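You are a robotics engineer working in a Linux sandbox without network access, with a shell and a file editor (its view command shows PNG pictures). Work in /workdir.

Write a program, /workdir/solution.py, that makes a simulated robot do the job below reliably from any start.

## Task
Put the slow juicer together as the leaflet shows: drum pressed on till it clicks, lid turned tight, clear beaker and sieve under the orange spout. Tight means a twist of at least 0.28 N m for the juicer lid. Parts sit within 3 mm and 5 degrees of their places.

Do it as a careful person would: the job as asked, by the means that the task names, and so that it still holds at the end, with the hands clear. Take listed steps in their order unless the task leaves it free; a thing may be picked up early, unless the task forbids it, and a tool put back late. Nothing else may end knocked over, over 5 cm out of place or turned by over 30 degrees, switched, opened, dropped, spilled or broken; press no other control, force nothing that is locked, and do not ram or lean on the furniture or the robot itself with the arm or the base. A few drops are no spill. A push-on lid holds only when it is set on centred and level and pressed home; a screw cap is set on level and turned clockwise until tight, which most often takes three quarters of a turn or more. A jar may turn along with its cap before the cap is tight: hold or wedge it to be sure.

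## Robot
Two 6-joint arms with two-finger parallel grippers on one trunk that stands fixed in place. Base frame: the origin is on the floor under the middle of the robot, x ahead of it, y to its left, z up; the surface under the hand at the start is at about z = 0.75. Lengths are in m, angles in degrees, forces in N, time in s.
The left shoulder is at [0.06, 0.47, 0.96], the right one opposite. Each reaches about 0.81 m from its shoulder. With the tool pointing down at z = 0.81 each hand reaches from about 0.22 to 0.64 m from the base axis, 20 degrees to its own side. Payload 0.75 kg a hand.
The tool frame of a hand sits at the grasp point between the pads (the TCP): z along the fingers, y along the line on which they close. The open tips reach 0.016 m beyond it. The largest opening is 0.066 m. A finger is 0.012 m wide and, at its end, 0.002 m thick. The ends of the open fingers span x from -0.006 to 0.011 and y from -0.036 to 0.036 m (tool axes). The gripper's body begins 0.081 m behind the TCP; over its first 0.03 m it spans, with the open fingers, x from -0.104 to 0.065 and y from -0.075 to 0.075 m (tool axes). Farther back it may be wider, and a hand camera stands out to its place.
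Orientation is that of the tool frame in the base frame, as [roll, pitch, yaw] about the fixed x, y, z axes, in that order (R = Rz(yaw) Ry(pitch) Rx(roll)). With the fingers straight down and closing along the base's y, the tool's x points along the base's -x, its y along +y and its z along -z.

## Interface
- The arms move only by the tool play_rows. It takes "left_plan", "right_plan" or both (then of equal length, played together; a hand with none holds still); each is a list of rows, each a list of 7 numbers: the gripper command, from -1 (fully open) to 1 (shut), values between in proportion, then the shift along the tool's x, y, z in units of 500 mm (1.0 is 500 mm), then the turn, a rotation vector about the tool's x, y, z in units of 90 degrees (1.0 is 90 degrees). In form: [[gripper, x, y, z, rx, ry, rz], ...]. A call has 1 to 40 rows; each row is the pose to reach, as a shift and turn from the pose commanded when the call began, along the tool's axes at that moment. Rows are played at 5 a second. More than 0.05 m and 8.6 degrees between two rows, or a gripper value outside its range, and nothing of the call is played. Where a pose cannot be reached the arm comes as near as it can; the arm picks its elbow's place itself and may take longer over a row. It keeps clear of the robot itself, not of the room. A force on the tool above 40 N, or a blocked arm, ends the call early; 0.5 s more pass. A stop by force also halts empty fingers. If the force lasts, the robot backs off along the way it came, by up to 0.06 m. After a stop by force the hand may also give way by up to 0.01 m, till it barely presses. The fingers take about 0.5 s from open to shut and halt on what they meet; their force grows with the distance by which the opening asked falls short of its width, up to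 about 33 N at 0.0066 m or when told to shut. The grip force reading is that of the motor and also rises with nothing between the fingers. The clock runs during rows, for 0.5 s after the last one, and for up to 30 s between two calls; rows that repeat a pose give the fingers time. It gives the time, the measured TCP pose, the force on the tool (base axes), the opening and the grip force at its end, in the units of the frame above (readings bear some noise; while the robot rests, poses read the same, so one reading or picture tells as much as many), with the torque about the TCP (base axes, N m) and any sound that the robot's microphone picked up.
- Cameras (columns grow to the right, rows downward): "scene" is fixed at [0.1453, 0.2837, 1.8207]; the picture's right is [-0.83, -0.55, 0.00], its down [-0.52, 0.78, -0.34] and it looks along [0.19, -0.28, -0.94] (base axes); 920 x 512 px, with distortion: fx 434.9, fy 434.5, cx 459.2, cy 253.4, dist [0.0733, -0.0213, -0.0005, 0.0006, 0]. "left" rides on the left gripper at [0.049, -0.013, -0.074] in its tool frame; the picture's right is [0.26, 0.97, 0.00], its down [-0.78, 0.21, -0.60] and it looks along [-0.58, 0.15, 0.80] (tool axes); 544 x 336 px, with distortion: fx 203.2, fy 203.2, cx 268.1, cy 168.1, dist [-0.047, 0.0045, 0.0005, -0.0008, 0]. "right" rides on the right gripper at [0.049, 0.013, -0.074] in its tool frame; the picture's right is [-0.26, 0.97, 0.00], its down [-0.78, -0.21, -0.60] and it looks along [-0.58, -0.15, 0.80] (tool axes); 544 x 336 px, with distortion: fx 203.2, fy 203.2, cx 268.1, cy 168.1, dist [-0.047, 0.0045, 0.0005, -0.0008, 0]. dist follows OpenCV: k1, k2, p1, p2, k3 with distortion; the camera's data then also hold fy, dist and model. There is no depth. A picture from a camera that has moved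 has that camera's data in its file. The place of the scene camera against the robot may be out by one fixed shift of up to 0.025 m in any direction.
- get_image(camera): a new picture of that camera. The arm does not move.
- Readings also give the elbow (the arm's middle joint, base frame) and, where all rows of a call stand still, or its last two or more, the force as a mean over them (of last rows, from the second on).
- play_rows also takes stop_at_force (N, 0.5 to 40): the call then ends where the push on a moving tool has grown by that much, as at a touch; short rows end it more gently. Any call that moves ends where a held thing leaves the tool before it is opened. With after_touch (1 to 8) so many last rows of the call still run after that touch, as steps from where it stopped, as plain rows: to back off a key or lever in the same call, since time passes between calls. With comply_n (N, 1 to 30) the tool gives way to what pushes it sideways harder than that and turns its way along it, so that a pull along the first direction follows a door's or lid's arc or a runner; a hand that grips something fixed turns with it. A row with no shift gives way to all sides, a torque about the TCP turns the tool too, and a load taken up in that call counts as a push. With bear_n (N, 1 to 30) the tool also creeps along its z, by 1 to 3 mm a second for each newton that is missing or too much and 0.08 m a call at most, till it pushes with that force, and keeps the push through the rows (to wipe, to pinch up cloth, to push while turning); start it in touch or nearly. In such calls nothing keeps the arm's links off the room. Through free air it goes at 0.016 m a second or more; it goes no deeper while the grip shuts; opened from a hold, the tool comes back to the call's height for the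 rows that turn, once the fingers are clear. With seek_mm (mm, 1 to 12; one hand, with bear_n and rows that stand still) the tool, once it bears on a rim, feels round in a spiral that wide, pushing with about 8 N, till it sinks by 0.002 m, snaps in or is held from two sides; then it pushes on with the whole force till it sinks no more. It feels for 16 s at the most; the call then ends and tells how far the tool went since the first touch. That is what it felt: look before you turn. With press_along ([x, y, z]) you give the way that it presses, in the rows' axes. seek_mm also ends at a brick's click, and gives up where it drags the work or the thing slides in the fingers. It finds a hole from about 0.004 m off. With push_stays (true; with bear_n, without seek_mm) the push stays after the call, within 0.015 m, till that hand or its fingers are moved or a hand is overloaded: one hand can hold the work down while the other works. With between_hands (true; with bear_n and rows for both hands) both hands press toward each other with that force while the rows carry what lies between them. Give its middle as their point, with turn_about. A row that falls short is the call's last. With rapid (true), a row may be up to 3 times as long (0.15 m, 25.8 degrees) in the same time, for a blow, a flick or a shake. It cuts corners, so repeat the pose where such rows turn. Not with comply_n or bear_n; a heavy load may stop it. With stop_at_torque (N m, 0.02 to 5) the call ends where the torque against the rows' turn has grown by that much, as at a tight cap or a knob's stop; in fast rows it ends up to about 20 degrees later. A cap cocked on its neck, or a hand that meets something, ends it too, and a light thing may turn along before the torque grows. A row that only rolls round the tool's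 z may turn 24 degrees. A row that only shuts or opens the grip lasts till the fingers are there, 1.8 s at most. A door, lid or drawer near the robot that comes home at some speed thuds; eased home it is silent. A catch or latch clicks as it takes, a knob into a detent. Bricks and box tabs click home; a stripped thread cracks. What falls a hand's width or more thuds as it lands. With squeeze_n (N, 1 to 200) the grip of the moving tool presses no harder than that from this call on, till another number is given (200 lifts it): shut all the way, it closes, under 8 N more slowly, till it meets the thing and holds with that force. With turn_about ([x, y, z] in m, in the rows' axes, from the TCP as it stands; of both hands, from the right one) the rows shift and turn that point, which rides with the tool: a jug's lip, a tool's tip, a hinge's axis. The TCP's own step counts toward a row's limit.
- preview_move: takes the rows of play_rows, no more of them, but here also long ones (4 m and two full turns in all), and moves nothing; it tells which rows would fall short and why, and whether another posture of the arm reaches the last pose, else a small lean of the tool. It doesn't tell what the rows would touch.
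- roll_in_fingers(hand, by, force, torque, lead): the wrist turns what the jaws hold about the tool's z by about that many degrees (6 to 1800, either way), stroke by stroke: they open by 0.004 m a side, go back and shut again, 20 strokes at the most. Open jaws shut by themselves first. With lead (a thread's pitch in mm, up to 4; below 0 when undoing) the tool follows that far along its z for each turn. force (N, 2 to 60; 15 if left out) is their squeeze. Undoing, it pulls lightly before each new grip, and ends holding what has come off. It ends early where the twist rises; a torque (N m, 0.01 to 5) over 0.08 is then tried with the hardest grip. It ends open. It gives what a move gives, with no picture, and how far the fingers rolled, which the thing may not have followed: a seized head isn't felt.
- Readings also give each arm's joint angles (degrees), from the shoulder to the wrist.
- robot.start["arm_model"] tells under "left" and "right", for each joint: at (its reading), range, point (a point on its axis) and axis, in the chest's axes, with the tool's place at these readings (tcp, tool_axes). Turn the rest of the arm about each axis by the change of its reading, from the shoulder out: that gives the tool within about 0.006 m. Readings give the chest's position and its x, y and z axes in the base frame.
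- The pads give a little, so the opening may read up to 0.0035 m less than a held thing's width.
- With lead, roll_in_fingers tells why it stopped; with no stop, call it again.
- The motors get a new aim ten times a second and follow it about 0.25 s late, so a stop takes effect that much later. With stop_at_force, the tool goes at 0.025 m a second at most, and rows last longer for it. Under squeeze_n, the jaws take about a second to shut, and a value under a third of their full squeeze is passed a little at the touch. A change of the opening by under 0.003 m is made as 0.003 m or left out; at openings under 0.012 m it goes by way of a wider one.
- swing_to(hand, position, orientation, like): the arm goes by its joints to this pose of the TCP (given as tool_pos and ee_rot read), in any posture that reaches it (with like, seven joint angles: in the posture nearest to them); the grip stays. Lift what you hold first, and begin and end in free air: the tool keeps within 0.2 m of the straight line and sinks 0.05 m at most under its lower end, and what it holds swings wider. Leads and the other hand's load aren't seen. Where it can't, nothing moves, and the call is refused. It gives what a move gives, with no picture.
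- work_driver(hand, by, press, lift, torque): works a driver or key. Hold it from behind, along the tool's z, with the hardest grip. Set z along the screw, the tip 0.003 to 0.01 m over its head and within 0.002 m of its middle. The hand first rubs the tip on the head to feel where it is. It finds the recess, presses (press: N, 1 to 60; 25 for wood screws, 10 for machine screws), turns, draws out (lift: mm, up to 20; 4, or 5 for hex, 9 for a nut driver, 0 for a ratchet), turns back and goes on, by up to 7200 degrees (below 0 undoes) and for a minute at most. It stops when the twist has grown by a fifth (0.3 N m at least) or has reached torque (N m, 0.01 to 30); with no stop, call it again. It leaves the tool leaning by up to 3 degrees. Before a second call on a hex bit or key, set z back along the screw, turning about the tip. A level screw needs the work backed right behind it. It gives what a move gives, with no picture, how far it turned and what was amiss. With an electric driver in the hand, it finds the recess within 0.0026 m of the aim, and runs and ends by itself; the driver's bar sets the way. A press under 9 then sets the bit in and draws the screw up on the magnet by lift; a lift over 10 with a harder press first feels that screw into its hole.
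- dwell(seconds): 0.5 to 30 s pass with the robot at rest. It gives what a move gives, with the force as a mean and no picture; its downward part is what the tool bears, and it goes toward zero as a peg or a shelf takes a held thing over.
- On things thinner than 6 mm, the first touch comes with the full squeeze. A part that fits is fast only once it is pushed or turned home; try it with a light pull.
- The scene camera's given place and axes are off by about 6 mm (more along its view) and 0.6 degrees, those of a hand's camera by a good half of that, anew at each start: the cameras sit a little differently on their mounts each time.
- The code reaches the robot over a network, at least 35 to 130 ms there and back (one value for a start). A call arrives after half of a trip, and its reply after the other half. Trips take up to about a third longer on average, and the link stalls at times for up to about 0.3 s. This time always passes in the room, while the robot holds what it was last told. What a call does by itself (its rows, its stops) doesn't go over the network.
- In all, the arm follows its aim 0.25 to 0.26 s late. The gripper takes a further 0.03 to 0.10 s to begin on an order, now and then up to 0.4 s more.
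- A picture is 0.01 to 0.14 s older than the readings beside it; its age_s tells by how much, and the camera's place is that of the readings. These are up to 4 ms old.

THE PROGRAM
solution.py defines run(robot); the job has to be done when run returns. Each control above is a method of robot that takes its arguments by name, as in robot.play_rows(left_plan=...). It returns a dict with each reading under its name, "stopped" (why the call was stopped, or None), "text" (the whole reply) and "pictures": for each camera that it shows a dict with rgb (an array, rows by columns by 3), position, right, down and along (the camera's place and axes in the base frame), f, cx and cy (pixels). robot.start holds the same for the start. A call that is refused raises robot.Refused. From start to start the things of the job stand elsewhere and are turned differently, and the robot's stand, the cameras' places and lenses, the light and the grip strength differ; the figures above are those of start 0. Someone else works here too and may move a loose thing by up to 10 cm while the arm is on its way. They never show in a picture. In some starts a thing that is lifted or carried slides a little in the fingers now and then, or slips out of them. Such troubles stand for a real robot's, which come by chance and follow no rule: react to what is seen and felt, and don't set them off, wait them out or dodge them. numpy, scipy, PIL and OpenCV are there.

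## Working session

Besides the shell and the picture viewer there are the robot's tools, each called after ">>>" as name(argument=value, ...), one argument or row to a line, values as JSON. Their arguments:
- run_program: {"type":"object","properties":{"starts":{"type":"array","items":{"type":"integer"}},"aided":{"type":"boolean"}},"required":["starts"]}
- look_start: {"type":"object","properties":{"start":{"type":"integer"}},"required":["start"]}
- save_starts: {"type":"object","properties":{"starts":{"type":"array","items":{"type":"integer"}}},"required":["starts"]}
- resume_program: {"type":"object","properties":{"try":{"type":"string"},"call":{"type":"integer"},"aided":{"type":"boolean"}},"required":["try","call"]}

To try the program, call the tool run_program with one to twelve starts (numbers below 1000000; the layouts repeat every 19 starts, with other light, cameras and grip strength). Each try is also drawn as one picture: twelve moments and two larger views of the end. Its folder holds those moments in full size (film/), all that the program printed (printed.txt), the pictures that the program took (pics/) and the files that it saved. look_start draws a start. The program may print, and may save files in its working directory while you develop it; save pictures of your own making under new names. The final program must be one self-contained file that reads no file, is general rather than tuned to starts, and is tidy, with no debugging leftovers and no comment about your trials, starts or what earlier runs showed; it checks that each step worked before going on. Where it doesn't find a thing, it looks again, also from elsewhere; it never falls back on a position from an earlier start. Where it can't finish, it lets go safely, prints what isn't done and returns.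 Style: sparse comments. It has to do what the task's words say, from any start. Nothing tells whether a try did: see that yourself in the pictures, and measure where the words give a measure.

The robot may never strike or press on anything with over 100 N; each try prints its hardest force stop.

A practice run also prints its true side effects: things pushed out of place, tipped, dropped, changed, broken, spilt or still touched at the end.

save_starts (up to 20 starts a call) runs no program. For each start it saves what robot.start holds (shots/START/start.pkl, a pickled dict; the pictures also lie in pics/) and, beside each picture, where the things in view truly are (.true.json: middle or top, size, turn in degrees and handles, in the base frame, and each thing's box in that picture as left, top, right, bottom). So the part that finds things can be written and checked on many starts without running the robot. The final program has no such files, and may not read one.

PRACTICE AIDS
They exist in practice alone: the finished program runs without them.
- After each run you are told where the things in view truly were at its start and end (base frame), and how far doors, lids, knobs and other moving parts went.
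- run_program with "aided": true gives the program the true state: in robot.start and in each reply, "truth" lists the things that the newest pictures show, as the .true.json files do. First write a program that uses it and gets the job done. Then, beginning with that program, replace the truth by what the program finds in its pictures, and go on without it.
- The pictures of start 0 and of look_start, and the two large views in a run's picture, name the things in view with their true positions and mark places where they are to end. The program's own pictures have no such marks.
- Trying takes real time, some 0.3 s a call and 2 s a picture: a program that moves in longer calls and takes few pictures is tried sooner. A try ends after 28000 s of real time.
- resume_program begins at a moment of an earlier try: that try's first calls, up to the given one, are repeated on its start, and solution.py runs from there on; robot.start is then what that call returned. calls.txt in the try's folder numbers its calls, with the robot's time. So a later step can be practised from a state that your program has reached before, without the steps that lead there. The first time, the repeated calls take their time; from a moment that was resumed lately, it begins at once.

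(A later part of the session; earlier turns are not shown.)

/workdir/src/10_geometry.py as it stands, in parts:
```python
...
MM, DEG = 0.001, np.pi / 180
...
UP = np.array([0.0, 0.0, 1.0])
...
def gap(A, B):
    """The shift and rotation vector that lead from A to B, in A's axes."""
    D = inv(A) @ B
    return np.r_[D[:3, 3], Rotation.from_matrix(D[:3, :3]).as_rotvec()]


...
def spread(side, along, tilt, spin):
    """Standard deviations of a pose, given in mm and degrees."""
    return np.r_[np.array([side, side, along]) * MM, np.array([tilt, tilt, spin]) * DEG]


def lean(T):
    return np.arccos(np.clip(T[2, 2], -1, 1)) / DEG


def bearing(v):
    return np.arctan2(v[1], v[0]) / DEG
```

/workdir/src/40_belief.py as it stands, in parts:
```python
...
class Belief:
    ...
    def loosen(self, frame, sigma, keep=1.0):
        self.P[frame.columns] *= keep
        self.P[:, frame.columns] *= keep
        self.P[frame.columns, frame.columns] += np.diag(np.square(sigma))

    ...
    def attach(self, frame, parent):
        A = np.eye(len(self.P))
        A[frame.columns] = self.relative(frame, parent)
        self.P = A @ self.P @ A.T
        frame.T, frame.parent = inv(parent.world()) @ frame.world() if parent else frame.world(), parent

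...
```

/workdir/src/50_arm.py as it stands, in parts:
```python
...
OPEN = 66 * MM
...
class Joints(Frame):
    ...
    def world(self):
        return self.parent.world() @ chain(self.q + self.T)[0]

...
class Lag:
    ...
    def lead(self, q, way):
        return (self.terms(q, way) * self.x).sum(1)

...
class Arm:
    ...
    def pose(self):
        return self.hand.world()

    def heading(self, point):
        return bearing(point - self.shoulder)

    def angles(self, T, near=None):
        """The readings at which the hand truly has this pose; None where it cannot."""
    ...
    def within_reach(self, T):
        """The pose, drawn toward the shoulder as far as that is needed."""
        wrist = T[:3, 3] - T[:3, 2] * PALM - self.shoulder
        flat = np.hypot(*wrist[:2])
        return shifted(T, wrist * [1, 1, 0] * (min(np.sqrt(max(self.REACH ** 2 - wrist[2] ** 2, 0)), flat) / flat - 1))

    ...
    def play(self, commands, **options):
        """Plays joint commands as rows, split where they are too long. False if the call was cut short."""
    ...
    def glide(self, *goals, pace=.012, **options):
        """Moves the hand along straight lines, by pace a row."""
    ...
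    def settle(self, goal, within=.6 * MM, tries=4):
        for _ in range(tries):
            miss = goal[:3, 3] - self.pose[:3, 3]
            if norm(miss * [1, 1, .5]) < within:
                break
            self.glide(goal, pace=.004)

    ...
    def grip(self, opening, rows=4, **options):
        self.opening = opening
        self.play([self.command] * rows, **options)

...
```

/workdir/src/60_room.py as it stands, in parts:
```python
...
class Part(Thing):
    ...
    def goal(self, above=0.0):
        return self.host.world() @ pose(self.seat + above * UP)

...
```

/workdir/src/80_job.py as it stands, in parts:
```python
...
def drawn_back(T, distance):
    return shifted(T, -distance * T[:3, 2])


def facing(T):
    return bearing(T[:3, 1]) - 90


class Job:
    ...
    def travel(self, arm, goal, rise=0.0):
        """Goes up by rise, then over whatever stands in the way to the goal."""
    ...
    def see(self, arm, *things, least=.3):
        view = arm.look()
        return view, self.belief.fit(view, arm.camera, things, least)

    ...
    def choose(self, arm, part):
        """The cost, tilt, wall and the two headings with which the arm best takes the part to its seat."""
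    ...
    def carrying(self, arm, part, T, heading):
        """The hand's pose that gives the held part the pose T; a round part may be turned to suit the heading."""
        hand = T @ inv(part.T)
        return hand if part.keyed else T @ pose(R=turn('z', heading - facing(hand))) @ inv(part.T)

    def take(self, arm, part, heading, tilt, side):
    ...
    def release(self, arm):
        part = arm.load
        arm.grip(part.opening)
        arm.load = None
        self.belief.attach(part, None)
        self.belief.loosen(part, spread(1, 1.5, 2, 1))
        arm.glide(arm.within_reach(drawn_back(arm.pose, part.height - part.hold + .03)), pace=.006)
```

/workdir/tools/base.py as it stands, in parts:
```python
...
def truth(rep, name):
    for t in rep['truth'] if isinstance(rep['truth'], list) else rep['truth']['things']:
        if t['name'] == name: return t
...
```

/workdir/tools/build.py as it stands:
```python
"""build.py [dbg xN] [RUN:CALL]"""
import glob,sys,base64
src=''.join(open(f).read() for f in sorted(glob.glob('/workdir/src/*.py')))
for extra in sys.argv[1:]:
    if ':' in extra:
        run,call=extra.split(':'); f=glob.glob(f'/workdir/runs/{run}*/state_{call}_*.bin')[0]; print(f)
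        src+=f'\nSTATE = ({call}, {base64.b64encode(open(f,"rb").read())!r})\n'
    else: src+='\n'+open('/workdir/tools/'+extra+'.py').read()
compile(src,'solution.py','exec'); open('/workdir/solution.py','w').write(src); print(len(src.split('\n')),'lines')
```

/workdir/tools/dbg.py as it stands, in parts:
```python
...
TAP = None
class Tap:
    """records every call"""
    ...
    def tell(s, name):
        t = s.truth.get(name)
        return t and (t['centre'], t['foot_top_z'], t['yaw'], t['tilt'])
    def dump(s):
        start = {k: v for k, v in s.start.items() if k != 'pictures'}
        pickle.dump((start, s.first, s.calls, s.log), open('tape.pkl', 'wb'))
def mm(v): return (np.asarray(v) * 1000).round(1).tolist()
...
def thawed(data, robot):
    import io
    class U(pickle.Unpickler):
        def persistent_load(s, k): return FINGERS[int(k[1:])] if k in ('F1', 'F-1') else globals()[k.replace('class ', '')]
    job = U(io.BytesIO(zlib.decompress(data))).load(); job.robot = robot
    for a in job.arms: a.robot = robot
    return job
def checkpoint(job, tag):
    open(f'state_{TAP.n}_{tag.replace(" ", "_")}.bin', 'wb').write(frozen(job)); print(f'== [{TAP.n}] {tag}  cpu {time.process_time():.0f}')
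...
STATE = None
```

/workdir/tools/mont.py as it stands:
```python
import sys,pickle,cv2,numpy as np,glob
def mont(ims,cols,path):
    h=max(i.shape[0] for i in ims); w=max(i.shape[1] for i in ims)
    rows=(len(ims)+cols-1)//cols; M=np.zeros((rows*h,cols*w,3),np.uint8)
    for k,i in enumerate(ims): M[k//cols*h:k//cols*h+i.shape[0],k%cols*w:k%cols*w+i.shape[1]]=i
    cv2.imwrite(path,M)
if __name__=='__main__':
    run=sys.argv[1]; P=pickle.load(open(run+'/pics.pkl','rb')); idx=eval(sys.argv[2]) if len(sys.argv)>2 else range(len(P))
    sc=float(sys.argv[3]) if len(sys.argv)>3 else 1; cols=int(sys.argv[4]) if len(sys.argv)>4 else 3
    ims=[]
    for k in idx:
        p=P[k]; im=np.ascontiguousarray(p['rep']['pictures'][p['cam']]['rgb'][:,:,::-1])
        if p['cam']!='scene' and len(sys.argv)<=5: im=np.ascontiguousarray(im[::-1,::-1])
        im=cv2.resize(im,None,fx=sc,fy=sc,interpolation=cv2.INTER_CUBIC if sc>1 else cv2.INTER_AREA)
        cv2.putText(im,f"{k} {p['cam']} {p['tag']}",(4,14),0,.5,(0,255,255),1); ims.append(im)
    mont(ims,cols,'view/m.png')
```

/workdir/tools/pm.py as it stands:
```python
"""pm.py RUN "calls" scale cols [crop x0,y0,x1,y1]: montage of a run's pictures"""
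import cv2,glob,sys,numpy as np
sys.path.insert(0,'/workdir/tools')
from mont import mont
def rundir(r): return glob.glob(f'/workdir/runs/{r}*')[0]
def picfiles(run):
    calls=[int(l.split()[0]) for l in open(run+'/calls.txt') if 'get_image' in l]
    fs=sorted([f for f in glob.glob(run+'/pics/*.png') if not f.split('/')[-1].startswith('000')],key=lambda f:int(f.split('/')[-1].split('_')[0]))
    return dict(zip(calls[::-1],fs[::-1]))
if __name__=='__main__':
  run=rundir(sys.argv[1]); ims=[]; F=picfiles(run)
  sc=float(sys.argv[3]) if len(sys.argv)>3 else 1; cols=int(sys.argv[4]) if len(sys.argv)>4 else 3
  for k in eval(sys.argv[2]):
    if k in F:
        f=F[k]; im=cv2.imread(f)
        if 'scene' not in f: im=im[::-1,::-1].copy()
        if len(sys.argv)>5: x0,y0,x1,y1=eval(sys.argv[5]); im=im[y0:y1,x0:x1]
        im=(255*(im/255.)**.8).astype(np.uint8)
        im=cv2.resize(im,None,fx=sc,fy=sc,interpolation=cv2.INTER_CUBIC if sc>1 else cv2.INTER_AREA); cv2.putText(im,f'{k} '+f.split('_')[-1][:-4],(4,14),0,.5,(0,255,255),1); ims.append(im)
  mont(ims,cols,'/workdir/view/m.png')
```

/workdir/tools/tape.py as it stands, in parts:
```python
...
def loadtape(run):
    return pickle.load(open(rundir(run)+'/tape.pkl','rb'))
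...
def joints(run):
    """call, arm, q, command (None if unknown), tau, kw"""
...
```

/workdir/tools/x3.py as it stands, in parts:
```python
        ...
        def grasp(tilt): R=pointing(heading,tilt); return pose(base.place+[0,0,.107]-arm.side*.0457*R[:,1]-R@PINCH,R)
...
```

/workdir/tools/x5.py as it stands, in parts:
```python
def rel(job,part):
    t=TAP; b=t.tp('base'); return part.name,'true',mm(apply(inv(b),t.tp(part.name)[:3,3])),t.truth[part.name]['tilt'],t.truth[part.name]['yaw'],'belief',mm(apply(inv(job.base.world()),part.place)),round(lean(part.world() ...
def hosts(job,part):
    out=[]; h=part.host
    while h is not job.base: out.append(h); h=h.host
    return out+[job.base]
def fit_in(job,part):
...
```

```bash
cd /workdir && grep -v "     move" runs/014_start5/printed.txt | cut -c1-220
```

```text
   fit 182 l drum 347/0.66 d0.7; base 212/0.67 d0.4
drum true [-0.8, 1.1, 100.0] 0 -81.0 belief [0.3, -0.2, 100.0] 0.5 
== [182] before seal  cpu 1
seal left cost 23.02 5 0 -30 -50
   fit 185 l seal 111/0.89 d0.8
   fit 187 l seal 129/0.92 d0.8
   fit 194 l seal 106/0.30 d0.0
held w 0.0175 ([0.387, 0.239, 0.786], [0.78, 0.791], -98.0, 0) [0.392 0.24  0.78 ] 0.11836714789529515
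   fit 196 l seal 104/0.36 d0.4; drum 309/0.66 d0.2; base 289/0.72 d0.4
   fit 198 l seal 103/0.40 d0.2; drum 276/0.71 d0.2; base 284/0.72 d0.2
seal true [-1.7, 2.3, 138.0] 0 -118.0 belief [-0.9, 1.9, 137.0] 0.8 
== [198] over seal  cpu 1
  want 19.0 at [1.8, -0.5, 22.0] [ 7.6 -8.6  1. ]
      203 seal true [1.0, -0.2, 125.0] 1 -119.0 belief [2.0, -0.6, 124.2] 0.9 
  want 14.0 at [0.4, 0.1, 17.5] [-5.8  6.3 -1.9]
      205 seal true [0.0, 0.0, 120.0] 1 -119.0 belief [0.6, 0.0, 119.7] 0.5 
  want 9.0 at [0.0, -0.9, 10.5] [ 8.2 -9.9  0.8]
      207 seal true [-1.1, -0.8, 113.0] 1 -119.0 belief [0.2, -1.1, 112.7] 0.7 
  want 8.0 at [0.1, 0.2, 6.8] [  9.8 -11.2  -2.2]
      209 seal true [-1.0, 0.2, 110.0] 1 -119.0 belief [0.3, 0.0, 109.0] 0.5 
   fit 210 l seal 124/0.81 d0.9; drum 302/0.69 d0.2; base 298/0.75 d0.3
seal true [-1.0, 0.2, 110.0] 1 -119.0 belief [-0.1, 0.4, 109.3] 0.8 
   fit 213 l drum 351/0.69 d0.3; base 310/0.74 d0.4
   fit 214 l seal 122/0.85 d0.6; drum 355/0.68 d0.0; base 307/0.75 d0.0
RESULT seal true [0.0, 0.0, 105.0] 0 -119.0 belief [-0.1, 0.4, 104.5] 0.4 
== [214] before cage  cpu 2
cage left cost 5.66 20 -1 -30 -50
   fit 216 l cage 437/0.78 d0.9
   fit 218 l cage 409/0.78 d0.5
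   fit 224 l cage 378/0.73 d0.7
held w 0.0031 ([0.498, 0.208, 0.807], [0.779, 0.834], -89.0, 0) [0.502 0.208 0.779] 0.15185565596215658
   fit 226 l cage 377/0.77 d0.1; drum 310/0.61 d0.5; base 195/0.82 d0.5
   fit 228 l cage 376/0.75 d0.0; drum 300/0.65 d0.3; base 184/0.80 d0.3
cage true [-1.0, 0.1, 157.0] 0 -109.0 belief [-1.0, 0.2, 156.1] 0.2 
== [228] over cage  cpu 3
  want 43.0 at [1.9, 0.0, 45.3] [ 4.  -6.7  1. ]
  want 38.0 at [-0.7, 1.6, 36.4] [-0.7  0.1 -1. ]
  want 26.0 at [-0.4, -0.0, 26.5] [ 1.1 -2.3 -0.4]
  want 14.0 at [0.4, 0.2, 14.5] [ 1.7 -3.4 -0.3]
      236 cage true [0.0, 0.0, 117.0] 1 -109.0 belief [0.5, 0.1, 116.5] 0.5 
  want 9.0 at [-1.0, 1.8, 9.4] [-0.4  1.4 -0.9]
      238 cage true [-0.9, 1.1, 112.0] 0 -109.0 belief [-0.8, 1.6, 111.4] 0.2 
  want 4.0 at [-0.2, 0.6, 4.4] [ 1.4 -2.3  0. ]
      240 cage true [0.0, 0.0, 107.0] 0 -109.0 belief [0.1, 0.4, 106.4] 0.3 
  want -1.0 at [1.5, -1.6, 3.1] [ 4.1 -5.4  3.1]
      242 cage true [1.7, -2.3, 105.0] 1 -109.0 belief [1.7, -1.8, 105.1] 0.9 
  want -4.0 at [1.2, -2.1, 2.8] [ 0.9 -1.6  3.2]
      244 cage true [1.7, -2.3, 105.0] 1 -109.0 belief [1.4, -2.3, 104.8] 1.0 
   fit 245 l cage 377/0.72 d0.7; drum 288/0.70 d0.3; base 254/0.88 d0.3
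cage true [1.7, -2.3, 105.0] 1 -109.0 belief [1.8, -2.0, 105.0] 1.0 
   fit 248 l drum 363/0.64 d0.2; base 244/0.83 d0.1
   fit 249 l cage 425/0.73 d0.7; drum 342/0.67 d0.0; base 249/0.86 d0.0
RESULT cage true [2.8, -1.4, 105.0] 0 -109.0 belief [2.8, -0.9, 104.7] 0.2 
== [249] before strainer  cpu 4
strainer right cost 7.08 20 -1 20 50
   fit 252 r strainer 272/0.86 d0.6
   fit 254 r strainer 254/0.80 d0.1
   fit 261 r strainer 238/0.74 d3.8
held w 0.003 ([0.494, -0.324, 0.806], [0.772, 0.84], -87.0, 2) [ 0.498 -0.323  0.773] 2.4823992810753737
   fit 263 r strainer 243/0.74 d0.3; drum 107/0.57 d0.8; base 94/0.72 d0.9
   fit 265 r strainer 242/0.74 d0.2; drum 105/0.55 d0.6; base 95/0.69 d0.6
strainer true [1.0, -0.1, 159.0] 1 -58.0 belief [0.4, -0.4, 159.5] 0.4 
== [265] over strainer  cpu 5
  want 50.0 at [1.9, 1.6, 46.2] [7.  9.3 2.1]
  want 45.0 at [-0.1, 0.0, 41.7] [-1.4 -0.8 -2.5]
  want 33.0 at [1.5, -0.1, 35.0] [-5.1 -6.7 -1.8]
  want 21.0 at [-0.7, -0.5, 20.5] [-6.6 -7.9 -2.3]
  want 9.0 at [2.5, -0.2, 11.9] [1.2 2.2 0.7]
      271 strainer true [1.8, -1.3, 114.0] 0 -58.0 belief [2.7, -0.4, 113.8] 0.8 
  want 4.0 at [-0.8, 0.9, 4.1] [-2.3 -2.3 -1.5]
      273 strainer true [-1.1, -0.9, 106.0] 1 -57.0 belief [-0.6, 0.7, 106.1] 0.3 
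  want -1.0 at [2.5, 1.8, 2.3] [-0.8 -1.7  0.9]
      275 strainer true [2.1, 0.7, 105.0] 0 -57.0 belief [2.7, 1.5, 104.2] 0.9 
  want -4.0 at [3.8, 0.6, 2.3] [-1.3 -2.2  0.3]
      277 strainer true [2.0, -0.3, 104.0] 2 -57.0 belief [4.1, 0.3, 104.3] 1.2 
   fit 278 r strainer 203/0.67 d3.2; drum 134/0.65 d0.6; base 96/0.55 d0.5
strainer true [2.0, -0.3, 104.0] 2 -57.0 belief [0.8, -0.4, 105.3] 1.7 
   fit 281 r drum 155/0.64 d0.3; base 122/0.58 d0.3
   fit 282 r strainer 241/0.74 d0.8; drum 178/0.65 d0.2; base 116/0.61 d0.3
RESULT strainer true [1.8, -1.3, 105.0] 0 -56.0 belief [1.4, -0.8, 104.3] 0.4 
== [282] before auger  cpu 5
auger right cost 13.02 20 0 40 50
   fit 284 r auger 115/0.72 d1.6
   fit 286 r auger 133/0.70 d0.8
   fit 292 r auger 131/0.68 d0.3
held w 0.0128 ([0.377, -0.205, 0.812], [0.777, 0.847], -90.0, 1) [ 0.381 -0.203  0.777] 0.7973824687014124
   fit 294 r auger 134/0.75 d0.2; drum 153/0.55 d0.8; base 96/0.73 d0.8
   fit 296 r auger 133/0.72 d0.1; drum 154/0.62 d0.3; base 98/0.73 d0.4
auger true [-1.3, -1.8, 172.0] 1 -80.0 belief [-0.9, -1.2, 171.1] 0.2 
== [296] over auger  cpu 6
  want 58.0 at [2.4, 3.0, 60.7] [3.8 5.3 0.3]
  want 53.0 at [2.4, 2.5, 55.9] [6.4 7.7 2.8]
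  want 41.0 at [-0.2, 0.6, 38.2] [ 2.2  1.2 -1.9]
  want 29.0 at [1.3, 2.6, 32.4] [-0.2  0.8 -1.2]
  want 17.0 at [1.4, 2.8, 20.0] [1.5 1.7 0.1]
      304 auger true [0.1, 1.0, 125.0] 1 -80.0 belief [1.5, 2.6, 124.4] 0.6 
  want 12.0 at [1.7, 2.6, 18.4] [-3.1 -3.6 -0.9]
      306 auger true [0.1, 1.0, 123.0] 0 -80.0 belief [1.8, 2.4, 122.9] 0.9 
   fit 307 r auger 115/0.72 d1.9; drum 189/0.64 d0.3; base 104/0.70 d0.3
auger true [0.1, 1.0, 123.0] 0 -80.0 belief [0.7, 2.2, 124.1] 1.3 
   fit 310 r drum 175/0.66 d0.4; base 88/0.69 d0.5
   fit 311 r auger 99/0.67 d0.9; drum 174/0.65 d0.2; base 89/0.73 d0.2
RESULT auger true [0.0, 0.0, 115.0] 0 -80.0 belief [0.9, 0.6, 115.0] 1.1 
== [311] end  cpu 7
```

View /workdir/runs/014_start5/film.png

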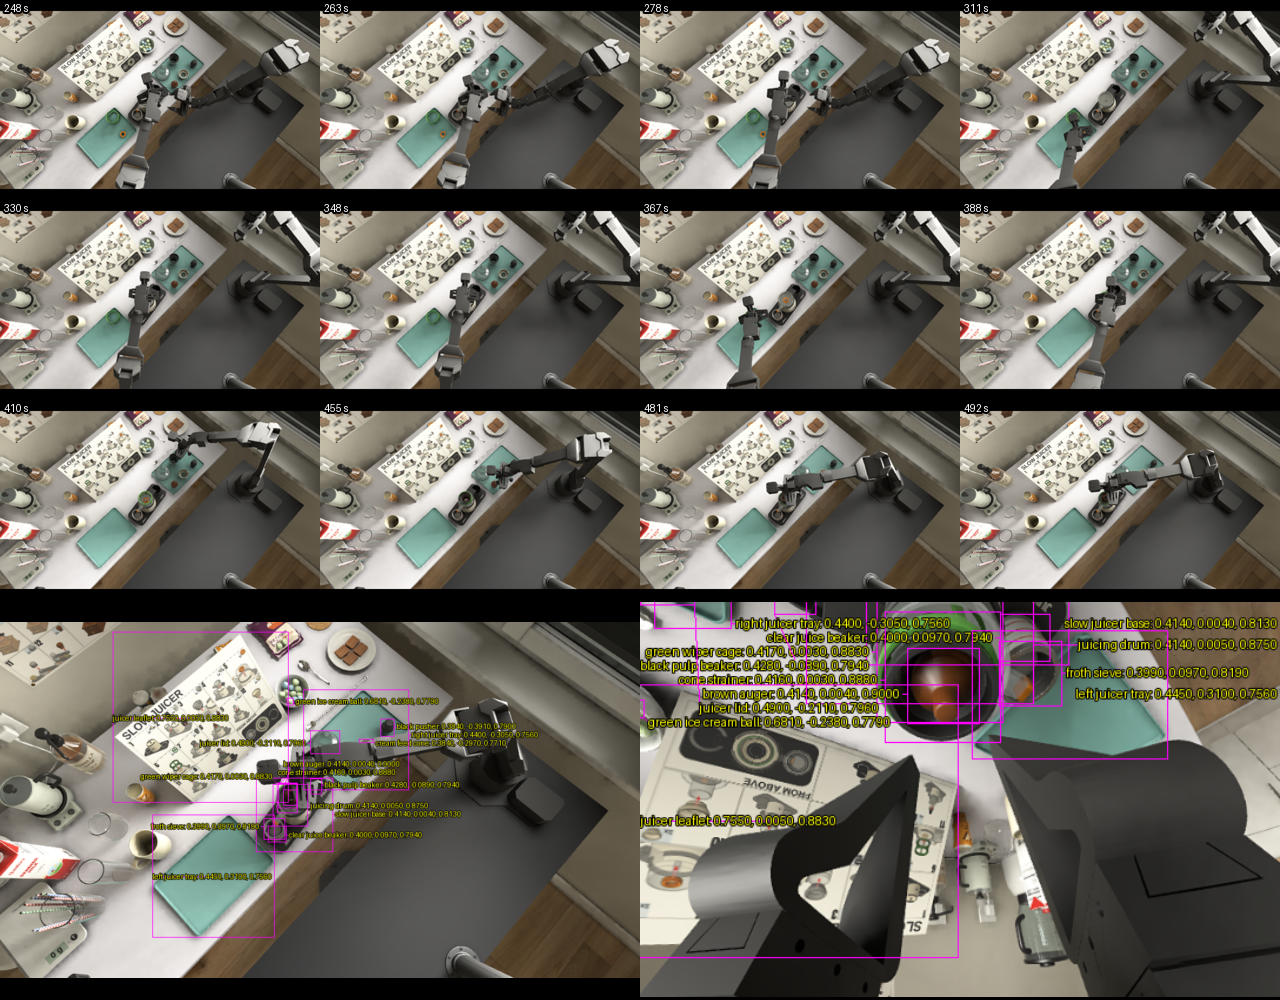

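```bash
cd /workdir && python3 tools/pm.py 014 "[194,198,209,214,228,249,265,282,296,307,311]" 1.3 3 "(130,0,420,280)"
```

```text
(no output)
```

View /workdir/view/m.png

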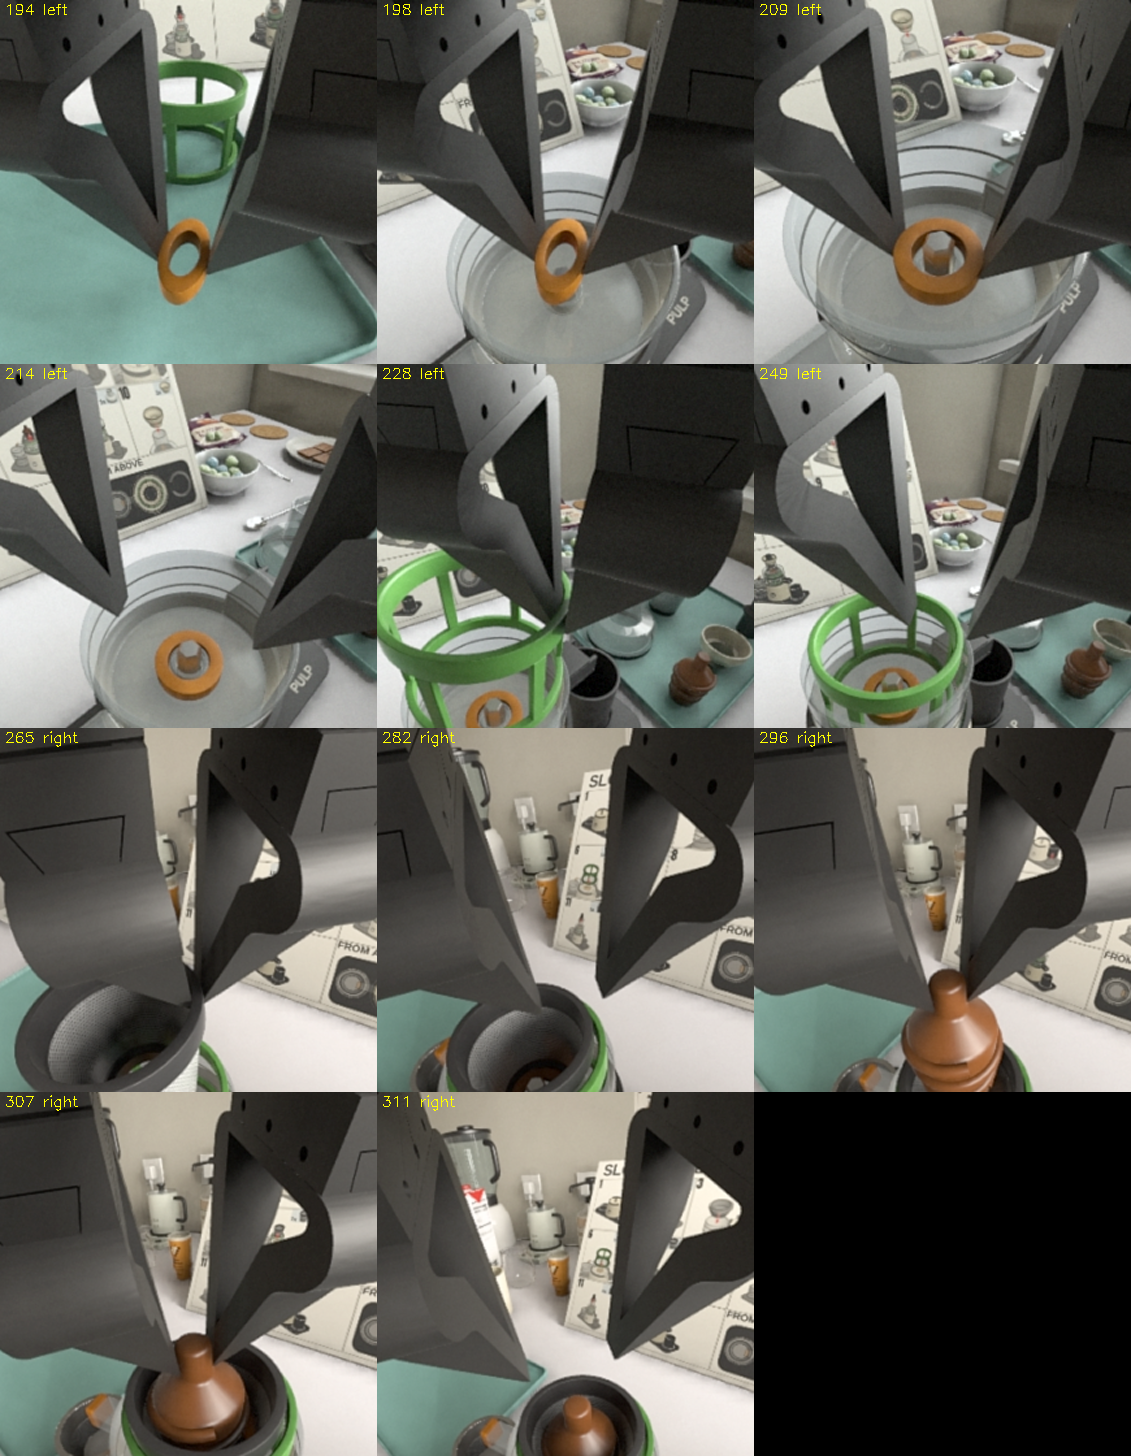

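```bash
cd /workdir && grep -E "move (18[89]|19[0-9]|20[0-9]|21[0-2]) " runs/014_start5/printed.txt | cut -c1-200; python3 - <<'EOF'
import sys; sys.path.insert(0,'/workdir/tools')
from tape import *
s,f,calls,log=loadtape('014')
for k,(n,kw,r,p) in enumerate(calls):
    if 190<f+k+1<213: print(f+k+1,n,r.get('left_width'),r.get('left_grip_force'),r.get('time_s'))
EOF
```

```text
     move 188 l 2 by [-0.6, 3.3, -4.9] miss [-2.5, 1.2, -0.9] [ 0.02 -0.04  0.32 -0.2   0.18  0.19] F [-1.9, 0.2, -0.8] w 54.0
     move 189 l 1 by [2.5, -1.3, 0.9] miss [-1.0, 1.3, -0.8] [ 0.02 -0.02  0.25  0.16 -0.07 -0.28] F [-1.7, 2.1, -1.0] w 54.0
     move 190 l 3 by [2.3, -1.6, -12.6] miss [0.1, -1.0, -1.3] [ 0.03  0.28 -0.17 -0.45 -0.07  0.1 ] F [-1.1, 0.0, -1.2] w 54.0
     move 191 l 1 by [-0.1, 0.9, 1.2] miss [0.1, -0.5, -1.1] [ 0.04  0.23 -0.12 -0.31 -0.06  0.2 ] F [2.0, -1.1, -2.0] w 54.0
     move 193 l 5 by [-0.4, -0.4, 24.9] miss [0.6, 0.7, 0.9] [ 0.08 -0.11 -0.04  0.16  0.15 -0.02] F [-2.3, -0.6, -1.4] w 17.5
     move 195 l 19 by [25.4, -231.8, 131.0] miss [0.1, -2.1, -2.4] [-0.09  0.53 -0.54 -0.1  -0.1  -0.23] F [8.9, -10.7, 2.2] w 17.5
     move 197 l 4 by [1.5, -0.4, -21.6] miss [-1.2, 1.5, 3.0] [-0.02 -0.61  0.59  0.07  0.12 -0.16] F [-6.2, 5.7, -2.0] w 17.5
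     move 199 l 3 by [1.2, -1.9, -7.9] miss [2.4, -0.3, 2.1] [ 0.18  0.25 -0.87 -0.05  0.29  0.14] F [7.5, -9.0, 1.2] w 17.5
     move 200 l 1 by [-2.4, 0.3, -2.1] miss [2.0, 1.1, -2.7] [ 0.17  0.11  0.29  0.14 -0.42  0.06] F [10.0, -11.3, 0.8] w 17.5
     move 201 l 1 by [-2.0, -1.1, 2.7] miss [1.7, 0.1, 0.5] [ 0.19  0.21 -0.5  -0.16  0.16  0.06] F [7.1, -9.1, 0.3] w 17.5
     move 202 l 3 by [-1.6, -0.2, -8.5] miss [1.8, -0.1, 2.9] [ 0.12 -0.11 -0.33  0.04  0.02  0.1 ] F [7.6, -8.6, 1.0] w 17.5
     move 204 l 3 by [-1.8, 0.1, -7.9] miss [0.4, 0.2, 3.4] [ 0.04 -0.04 -0.58  0.02  0.6   0.05] F [-5.8, 6.3, -1.9] w 32.0
     move 206 l 3 by [-0.4, -0.3, -8.4] miss [0.2, -0.8, 1.5] [-0.01 -0.05 -0.19 -0.07  0.01  0.01] F [8.2, -9.9, 0.8] w 32.3
     move 208 l 1 by [-0.1, 0.8, -2.6] miss [0.0, 0.2, -1.2] [ 0.01 -0.05  0.33  0.01 -0.3   0.06] F [9.8, -11.2, -2.2] w 32.3
     move 212 l 6 by [-2.3, 2.0, 32.3] miss [0.6, 0.5, 2.6] [ 0.07 -0.55  0.58  0.01 -0.41  0.03] F [7.7, -9.0, 1.5] w 54.2
191 play_rows 0.054 0.0 317.7
192 play_rows 0.0175 28.7 320.1
193 play_rows 0.0175 28.8 322.3
194 get_image None None None
195 play_rows 0.0175 29.1 327.5
196 get_image None None None
197 play_rows 0.0175 29.2 329.7
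198 get_image None None None
199 play_rows 0.0175 28.6 331.6
200 play_rows 0.0175 28.4 333.0
201 play_rows 0.0175 28.5 334.4
202 play_rows 0.0175 28.6 336.2
203 get_image None None None
204 play_rows 0.032 33.1 338.5
205 get_image None None None
206 play_rows 0.0323 32.7 340.3
207 get_image None None None
208 play_rows 0.0323 32.8 341.8
209 get_image None None None
210 get_image None None None
211 play_rows 0.0388 0.0 348.4
212 play_rows 0.0542 0.1 350.8
```

```bash
cd /workdir && cat > tools/x6.py <<'EOF'
def twist(arm,axis):
    return (arm.torque+np.cross(arm.pose[:3,3]-axis,arm.force))[2]
def screw(job):
    arm,lid,h1=job.now; b=job.belief; H=hosts(job,lid); drum=lid.host
    at=lambda h,hd:job.carrying(arm,lid,lid.goal(h),hd)
    arm.settle(at(.018,h1),.8*MM,3)
    h=.018
    while h>-.012:
        h-=.004; arm.glide(at(h,h1),pace=.003,free=False); off=gap(lid.goal(),lid.world()); print('  want',mm(h),'at',mm(off[:3]),arm.force)
        TAP.get_image(camera=arm.name); print('     ',TAP.n,*rel(job,lid))
        if off[2]>h+.005: break
    h=off[2]; mid=arm.heading(lid.place); total=0; hd=h1
    for stroke in range(8):
        while hd>mid-40:
            hd-=10; total+=10; arm.glide(at(h-.003,hd),pace=.006,free=False); off=gap(lid.goal(),lid.world()); h=off[2]
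            TAP.get_image(camera=arm.name)
            print('  turn',total,'lag %.2f'%(facing(arm.pose)-hd),mm(off[:3]),arm.force,arm.torque,'tw %.2f'%twist(arm,lid.place),mm(arm.width),'|',rel(job,lid)[2:5],TAP.tell('base'))
            if abs(TAP.truth['base']['yaw']+82)>3 or twist(arm,lid.place)>1.0: break
        else:
            arm.grip(OPEN); arm.load=None; b.attach(lid,None); b.loosen(lid,spread(1,1,1,1)); job.see(arm,lid,*H); print(*rel(job,lid))
            g=lambda x:lid.grasp(lid.world(),x,job.tilt,0)
            arm.glide(*[g(x) for x in np.arange(hd,mid+41,10)],pace=.02); hd=facing(g(mid+40)); job.see(arm,lid,*H); arm.settle(g(hd),1*MM,3); arm.grip(0,6); b.attach(lid,arm.hand); arm.load=lid
            h=gap(lid.goal(),lid.world())[2]; print('regrip',arm.width,mm(h))
            continue
        break
    job.release(arm); job.see(arm,lid,*H); print('RESULT',*rel(job,lid)); lid.fitted=True; job.now=None
def run(robot):
    tap=Tap(robot)
    try:
        tap.first=STATE[0]; job=thawed(base64.b64decode(STATE[1]),tap); b=job.belief
        part=job.parts[8]; arm=job.arms[1]
        if not job.now:
            cost,tilt,side,h0,h1=job.choose(arm,part); print(part.name,arm.name,'cost %.2f'%cost,tilt,side,h0,h1); job.tilt=tilt
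            h1=arm.heading(part.goal()[:3,3])+30
            job.take(arm,part,h0,tilt,side); print('held w',arm.width,TAP.tell(part.name),part.place,lean(part.world()))
            at=lambda h:job.carrying(arm,part,part.goal(h),h1); H=hosts(job,part)
            job.travel(arm,arm.within_reach(drawn_back(at(.055),.01)))
            job.see(arm,part,*H); arm.glide(at(.035),pace=.006)
            job.see(arm,part,*H); print(*rel(job,part))
            job.now=(arm,part,h1); checkpoint(job,'over '+part.name)
        screw(job)
        for part in job.parts[9:]:
            if not part.fitted:
                checkpoint(job,'before '+part.name); fit_in(job,part)
        checkpoint(job,'end')
    except Exception: print(traceback.format_exc())
    tap.dump()
EOF
python3 tools/build.py dbg x5 x6 014:311
```

```text
/workdir/runs/014_start5/state_311_end.bin
1073 lines
```

>>> resume_program(
  try="014_start5",
  call=311,
  aided=true,
)

```text
start 5: the program ran to its end; ended at 562 s after 53 calls; force stops 0; side effects: none; picture: runs/015_start5/film.png
truly, at the start (base frame, m): slow juicer base middle [0.55, 0.005, 0.813], turned -90.0 degrees; green wiper cage middle [0.499, 0.208, 0.781], turned -90.0 degrees; clear juice beaker middle [0.387, 0.414, 0.786], turned -90.0 degrees; froth sieve middle [0.387, 0.32, 0.769], turned -90.0 degrees; orange seal middle [0.387, 0.238, 0.759], turned -90.0 degrees; cone strainer middle [0.496, -0.321, 0.786], turned -90.0 degrees; black pulp beaker middle [0.496, -0.415, 0.786], turned -90.0 degrees; brown auger middle [0.378, -0.205, 0.788], turned -90.0 degrees; cream feed cone middle [0.384, -0.297, 0.771], turned -90.0 degrees; black pusher middle [0.384, -0.391, 0.79], turned -90.0 degrees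; juicing drum middle [0.499, 0.365, 0.779], turned -90.0 degrees; juicer lid middle [0.49, -0.211, 0.796], turned -90.0 degrees; right juicer tray middle [0.44, -0.305, 0.756], turned -90.0 degrees; left juicer tray middle [0.445, 0.31, 0.756], turned -90.0 degrees; bar spoon middle [0.575, -0.36, 0.754], turned 88.0 degrees; blue ice cream ball middle [0.663, -0.27, 0.779], turned -10.0 degrees
truly, at the end (base frame, m): slow juicer base middle [0.414, 0.004, 0.813], turned -82.0 degrees; green wiper cage middle [0.417, 0.003, 0.883], turned -105.0 degrees; clear juice beaker middle [0.4, 0.097, 0.794], turned -113.0 degrees; froth sieve middle [0.399, 0.097, 0.819], turned -93.0 degrees; cone strainer middle [0.416, 0.003, 0.888], turned -56.0 degrees; black pulp beaker middle [0.428, -0.089, 0.794], turned -41.0 degrees; brown auger middle [0.414, 0.004, 0.9], turned -80.0 degrees; cream feed cone middle [0.384, -0.297, 0.771], turned -90.0 degrees; juicing drum middle [0.414, 0.005, 0.875], turned -81.0 degrees; juicer lid middle [0.414, 0.004, 0.932], turned -138.0 degrees; juicer leaflet middle [0.755, 0.005, 0.883], turned -90.0 degrees; right juicer tray middle [0.44, -0.305, 0.756], turned -90.0 degrees; left juicer tray middle [0.445, 0.31, 0.756], turned -90.0 degrees; green ice cream ball middle [0.681, -0.238, 0.779], turned -50.0 degrees; blue ice cream ball middle [0.663, -0.27, 0.779], turned -10.0 degrees; blue ice cream ball middle [0.68, -0.258, 0.767], turned 110.0 degrees
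w 44.9
  turn 40 lag 0.02 [1.6, 0.4, -0.4] [-3.4 -5.  -0.9] [ 0.11 -0.23  0.12] tw 0.13 44.9 | ([0.0, 0.0, 142.0], 0, -98.0) ([0.414, 0.004, 0.813], [0.75, 0.876], -82.0, 0)
     move 349 r 6 by [-0.7, -0.7, -2.9] miss [0.9, 0.3, 2.5] [ 0.08 -0.23  0.16 -0.71 -0.42  0.27] F [3.2, 6.1, 2.6] w 44.8
  turn 50 lag 0.16 [1.8, 0.4, -0.8] [3.2 6.1 2.6] [-0.59 -0.1  -0.15] tw -0.17 44.8 | ([0.0, 0.0, 141.0], 0, -108.0) ([0.414, 0.004, 0.813], [0.75, 0.876], -82.0, 0)
     move 351 r 6 by [-1.0, -0.2, -2.6] miss [0.8, 0.4, 2.6] [ 0.09 -0.06 -0.25 -0.47  0.14  0.05] F [0.0, 0.5, 0.9] w 44.9
  turn 60 lag 0.08 [1.4, 0.2, -1.2] [0.  0.5 0.9] [-0.4  -0.23 -0.18] tw -0.18 44.9 | ([0.0, 0.0, 141.0], 0, -118.0) ([0.414, 0.004, 0.813], [0.75, 0.876], -82.0, 0)
     move 353 r 6 by [-1.0, -0.0, -2.6] miss [0.7, 0.3, 2.7] [ 0.06 -0.22  0.06 -0.46 -0.2  -0.32] F [-2.1, -6.1, -3.7] w 44.9
  turn 70 lag 0.50 [1.4, 0.1, -1.4] [-2.1 -6.1 -3.7] [-0.18 -0.37  0.27] tw 0.30 44.9 | ([0.0, 0.0, 141.0], 0, -128.0) ([0.414, 0.004, 0.813], [0.75, 0.876], -82.0, 0)
     move 355 r 7 by [-1.0, 0.3, -2.5] miss [0.4, 0.5, 2.4] [ 0.06 -0.12 -0.12 -0.29 -0.02 -0.54] F [-0.1, -2.8, -1.0] w 44.9
  turn 80 lag 0.54 [0.9, 0.1, -1.9] [-0.1 -2.8 -1. ] [-0.28 -0.2   0.37] tw 0.38 44.9 | ([0.0, 0.0, 140.0], 0, -138.0) ([0.414, 0.004, 0.813], [0.75, 0.876], -82.0, 0)
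   fit 358 r lid 276/0.58 d0.5; drum 125/0.52 d0.8; base 10/0.21 d0.7
lid true [0.0, 0.0, 140.0] 0 -138.0 belief [-0.4, 0.2, 139.7] 0.3 
     move 359 r 19 by [-0.2, 0.4, 4.6] miss [-2.2, 0.3, 0.3] [ 0.22 -0.29  0.39 -0.16 -0.16 -0.03] F [-2.5, -3.7, -1.2] w 65.9
   fit 360 r lid 283/0.52 d0.4; drum 63/0.31 d0.2; base 44/0.28 d0.3
     move 361 r 1 by [3.3, -0.5, 0.1] miss [-0.5, 0.5, -1.0] [ 0.12  0.1  -0.05 -0.17 -0.02  0.15] F [-1.9, -2.0, -0.9] w 65.9
regrip 0.0449 -1.7
   fit 364 r lid 277/0.50 d1.8; drum 63/0.34 d0.1; base 38/0.28 d0.2
lid true [0.0, 0.0, 140.0] 0 -138.0 belief [0.3, 1.4, 138.8] 0.7 
Traceback (most recent call last):
  File "solution.py", line 1064, in run
    screw(job)
    ~~~~~^^^^^
  File "solution.py", line 1045, in screw
    arm.glide(*[g(x) for x in np.arange(hd,mid+41,10)],pace=.02); hd=facing(g(mid+40)); job.see(arm,lid,*H); arm.settle(g(hd),1*MM,3); arm.grip(0,6); b.attach(lid,arm.hand); arm.load=lid
    ~~~~~~~~~^^^^^^^^^^^^^^^^^^^^^^^^^^^^^^^^^^^^^^^^^^^^^^^^^^^
  File "solution.py", line 616, in glide
    raise Trouble(f'the {self.name} arm cannot reach')
<run_path>.Trouble: the right arm cannot reach
```

```bash
cd /workdir && grep -v "     move" runs/015_start5/printed.txt | cut -c1-220
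```

```text
lid right cost 0.08 35 0 50 50
   fit 313 r lid 243/0.69 d1.5
   fit 315 r lid 275/0.67 d0.6
   fit 323 r lid 279/0.62 d2.3
held w 0.0449 ([0.488, -0.21, 0.82], [0.778, 0.862], -90.0, 0) [ 0.492 -0.21   0.777] 0.5720904288913836
   fit 325 r lid 277/0.49 d0.2; drum 27/0.31 d0.3; base 5/0.18 d0.3
   fit 327 r lid 277/0.50 d0.1; drum 36/0.35 d0.4; base 22/0.26 d0.4
lid true [-0.4, -3.0, 175.0] 1 -57.0 belief [0.1, -3.1, 174.6] 0.7 
== [327] over lid  cpu 1
  want 14.0 at [-0.0, -1.1, 11.5] [-2.2 -3.1 -3. ]
      330 lid true [-0.1, -1.0, 154.0] 0 -57.0 belief [-0.1, -1.2, 153.0] 0.4 
  want 10.0 at [0.3, 0.6, 11.8] [-0.9 -1.1 -0.8]
      332 lid true [0.0, 0.0, 154.0] 1 -57.0 belief [0.2, 0.5, 153.2] 0.3 
  want 6.0 at [0.9, -0.1, 4.1] [ 4.9  5.6 -0.1]
      334 lid true [0.0, 0.0, 147.0] 0 -58.0 belief [0.9, -0.3, 145.5] 0.3 
  want 2.0 at [1.4, 0.7, 3.1] [3.9 4.6 0.6]
      336 lid true [1.0, -0.1, 145.0] 1 -57.0 belief [1.4, 0.6, 144.5] 0.5 
  want -2.0 at [1.3, 0.6, 0.5] [1.2 1.8 1.3]
      338 lid true [0.0, 0.0, 143.0] 0 -58.0 belief [1.3, 0.5, 141.9] 0.5 
  want -6.0 at [1.5, 1.2, 0.4] [2.3 0.9 5.7]
      340 lid true [0.0, 0.0, 143.0] 0 -58.0 belief [1.4, 1.0, 141.9] 0.7 
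  turn 10 lag -0.39 [1.5, 0.5, 0.3] [-0.1 -0.2 -3.2] [ 0.25 -0.01  0.02] tw 0.02 44.9 | ([0.0, 0.0, 143.0], 0, -68.0) ([0.414, 0.004, 0.813], [0.75, 0.876], -82.0, 0)
  turn 20 lag 0.07 [1.4, 0.5, 0.0] [ 1.2  1.  -1.5] [-0.14 -0.17  0.05] tw 0.05 44.9 | ([0.0, 0.0, 142.0], 0, -78.0) ([0.414, 0.004, 0.813], [0.75, 0.876], -82.0, 0)
  turn 30 lag 0.12 [1.4, 0.3, -0.2] [-3.8 -5.3 -4.4] [ 0.09 -0.33  0.11] tw 0.12 44.9 | ([0.0, 0.0, 142.0], 0, -88.0) ([0.414, 0.004, 0.813], [0.75, 0.876], -82.0, 0)
  turn 40 lag 0.02 [1.6, 0.4, -0.4] [-3.4 -5.  -0.9] [ 0.11 -0.23  0.12] tw 0.13 44.9 | ([0.0, 0.0, 142.0], 0, -98.0) ([0.414, 0.004, 0.813], [0.75, 0.876], -82.0, 0)
  turn 50 lag 0.16 [1.8, 0.4, -0.8] [3.2 6.1 2.6] [-0.59 -0.1  -0.15] tw -0.17 44.8 | ([0.0, 0.0, 141.0], 0, -108.0) ([0.414, 0.004, 0.813], [0.75, 0.876], -82.0, 0)
  turn 60 lag 0.08 [1.4, 0.2, -1.2] [0.  0.5 0.9] [-0.4  -0.23 -0.18] tw -0.18 44.9 | ([0.0, 0.0, 141.0], 0, -118.0) ([0.414, 0.004, 0.813], [0.75, 0.876], -82.0, 0)
  turn 70 lag 0.50 [1.4, 0.1, -1.4] [-2.1 -6.1 -3.7] [-0.18 -0.37  0.27] tw 0.30 44.9 | ([0.0, 0.0, 141.0], 0, -128.0) ([0.414, 0.004, 0.813], [0.75, 0.876], -82.0, 0)
  turn 80 lag 0.54 [0.9, 0.1, -1.9] [-0.1 -2.8 -1. ] [-0.28 -0.2   0.37] tw 0.38 44.9 | ([0.0, 0.0, 140.0], 0, -138.0) ([0.414, 0.004, 0.813], [0.75, 0.876], -82.0, 0)
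   fit 358 r lid 276/0.58 d0.5; drum 125/0.52 d0.8; base 10/0.21 d0.7
lid true [0.0, 0.0, 140.0] 0 -138.0 belief [-0.4, 0.2, 139.7] 0.3 
   fit 360 r lid 283/0.52 d0.4; drum 63/0.31 d0.2; base 44/0.28 d0.3
regrip 0.0449 -1.7
   fit 364 r lid 277/0.50 d1.8; drum 63/0.34 d0.1; base 38/0.28 d0.2
lid true [0.0, 0.0, 140.0] 0 -138.0 belief [0.3, 1.4, 138.8] 0.7 
Traceback (most recent call last):
  File "solution.py", line 1064, in run
    screw(job)
    ~~~~~^^^^^
  File "solution.py", line 1045, in screw
    arm.glide(*[g(x) for x in np.arange(hd,mid+41,10)],pace=.02); hd=facing(g(mid+40)); job.see(arm,lid,*H); arm.settle(g(hd),1*MM,3); arm.grip(0,6); b.attach(lid,arm.hand); arm.load=lid
    ~~~~~~~~~^^^^^^^^^^^^^^^^^^^^^^^^^^^^^^^^^^^^^^^^^^^^^^^^^^^
  File "solution.py", line 616, in glide
    raise Trouble(f'the {self.name} arm cannot reach')
<run_path>.Trouble: the right arm cannot reach
```

```bash
cd /workdir && cat > tools/x7.py <<'EOF'
def facing(T): return bearing(np.cross(T[:3,1],UP))
def screw(job):
    arm,lid,h1=job.now[:3]; b=job.belief; H=hosts(job,lid); drum=lid.host
    at=lambda h,hd:job.carrying(arm,lid,lid.goal(h),hd)
    if len(job.now)==3:
      arm.settle(at(.014,h1),.8*MM,3); job.total=0
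      for h in (.006,0,-.004): arm.glide(at(h,h1),pace=.003,free=False)
    h=gap(lid.goal(),lid.world())[2]; mid=arm.heading(lid.place); hd=facing(arm.pose)
    for stroke in range(8):
        while hd>mid-40:
            path=[]
            for k in range(1,5): path.append(arm.angles(at(h-.002,hd-2.5*k),arm.joints.q))
            way=np.sign(path[-1]-path[0])*(abs(path[-1]-path[0])>.3)
            hd-=10; job.total+=10
            arm.play([q+arm.lag.lead(q,way) for q in path+path[-1:]*2]); off=gap(lid.goal(),lid.world()); h=off[2]
            TAP.get_image(camera=arm.name)
            print('  turn',job.total,'lag %.2f'%(facing(arm.pose)-hd),mm(off[:3]),arm.force,arm.torque,'tw %.2f'%twist(arm,lid.place),mm(arm.width),'|',rel(job,lid)[2:5],TAP.tell('base'))
            if abs(TAP.truth['base']['yaw']+82)>3 or twist(arm,lid.place)>1.2: break
        else:
            arm.grip(OPEN); arm.load=None; b.attach(lid,None); b.loosen(lid,spread(.3,1,.3,1)); job.see(arm,lid,*H); print(*rel(job,lid))
            g=lambda x:lid.grasp(lid.world(),x,job.tilt,0)
            arm.glide(*[g(x) for x in np.linspace(hd,mid+40,9)],pace=.02); hd=mid+40; job.see(arm,lid,*H); arm.settle(g(hd),1*MM,3); arm.grip(0,6); b.attach(lid,arm.hand); arm.load=lid
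            h=gap(lid.goal(),lid.world())[2]; print('regrip',arm.width,mm(h)); job.now=(arm,lid,hd,1); checkpoint(job,'regrip')
            continue
        break
    job.release(arm); job.see(arm,lid,*H); print('RESULT',*rel(job,lid)); lid.fitted=True; job.now=None
EOF
python3 tools/build.py dbg x5 x6 x7 015:327
```

```text
/workdir/runs/015_start5/state_327_over_lid.bin
1100 lines
```

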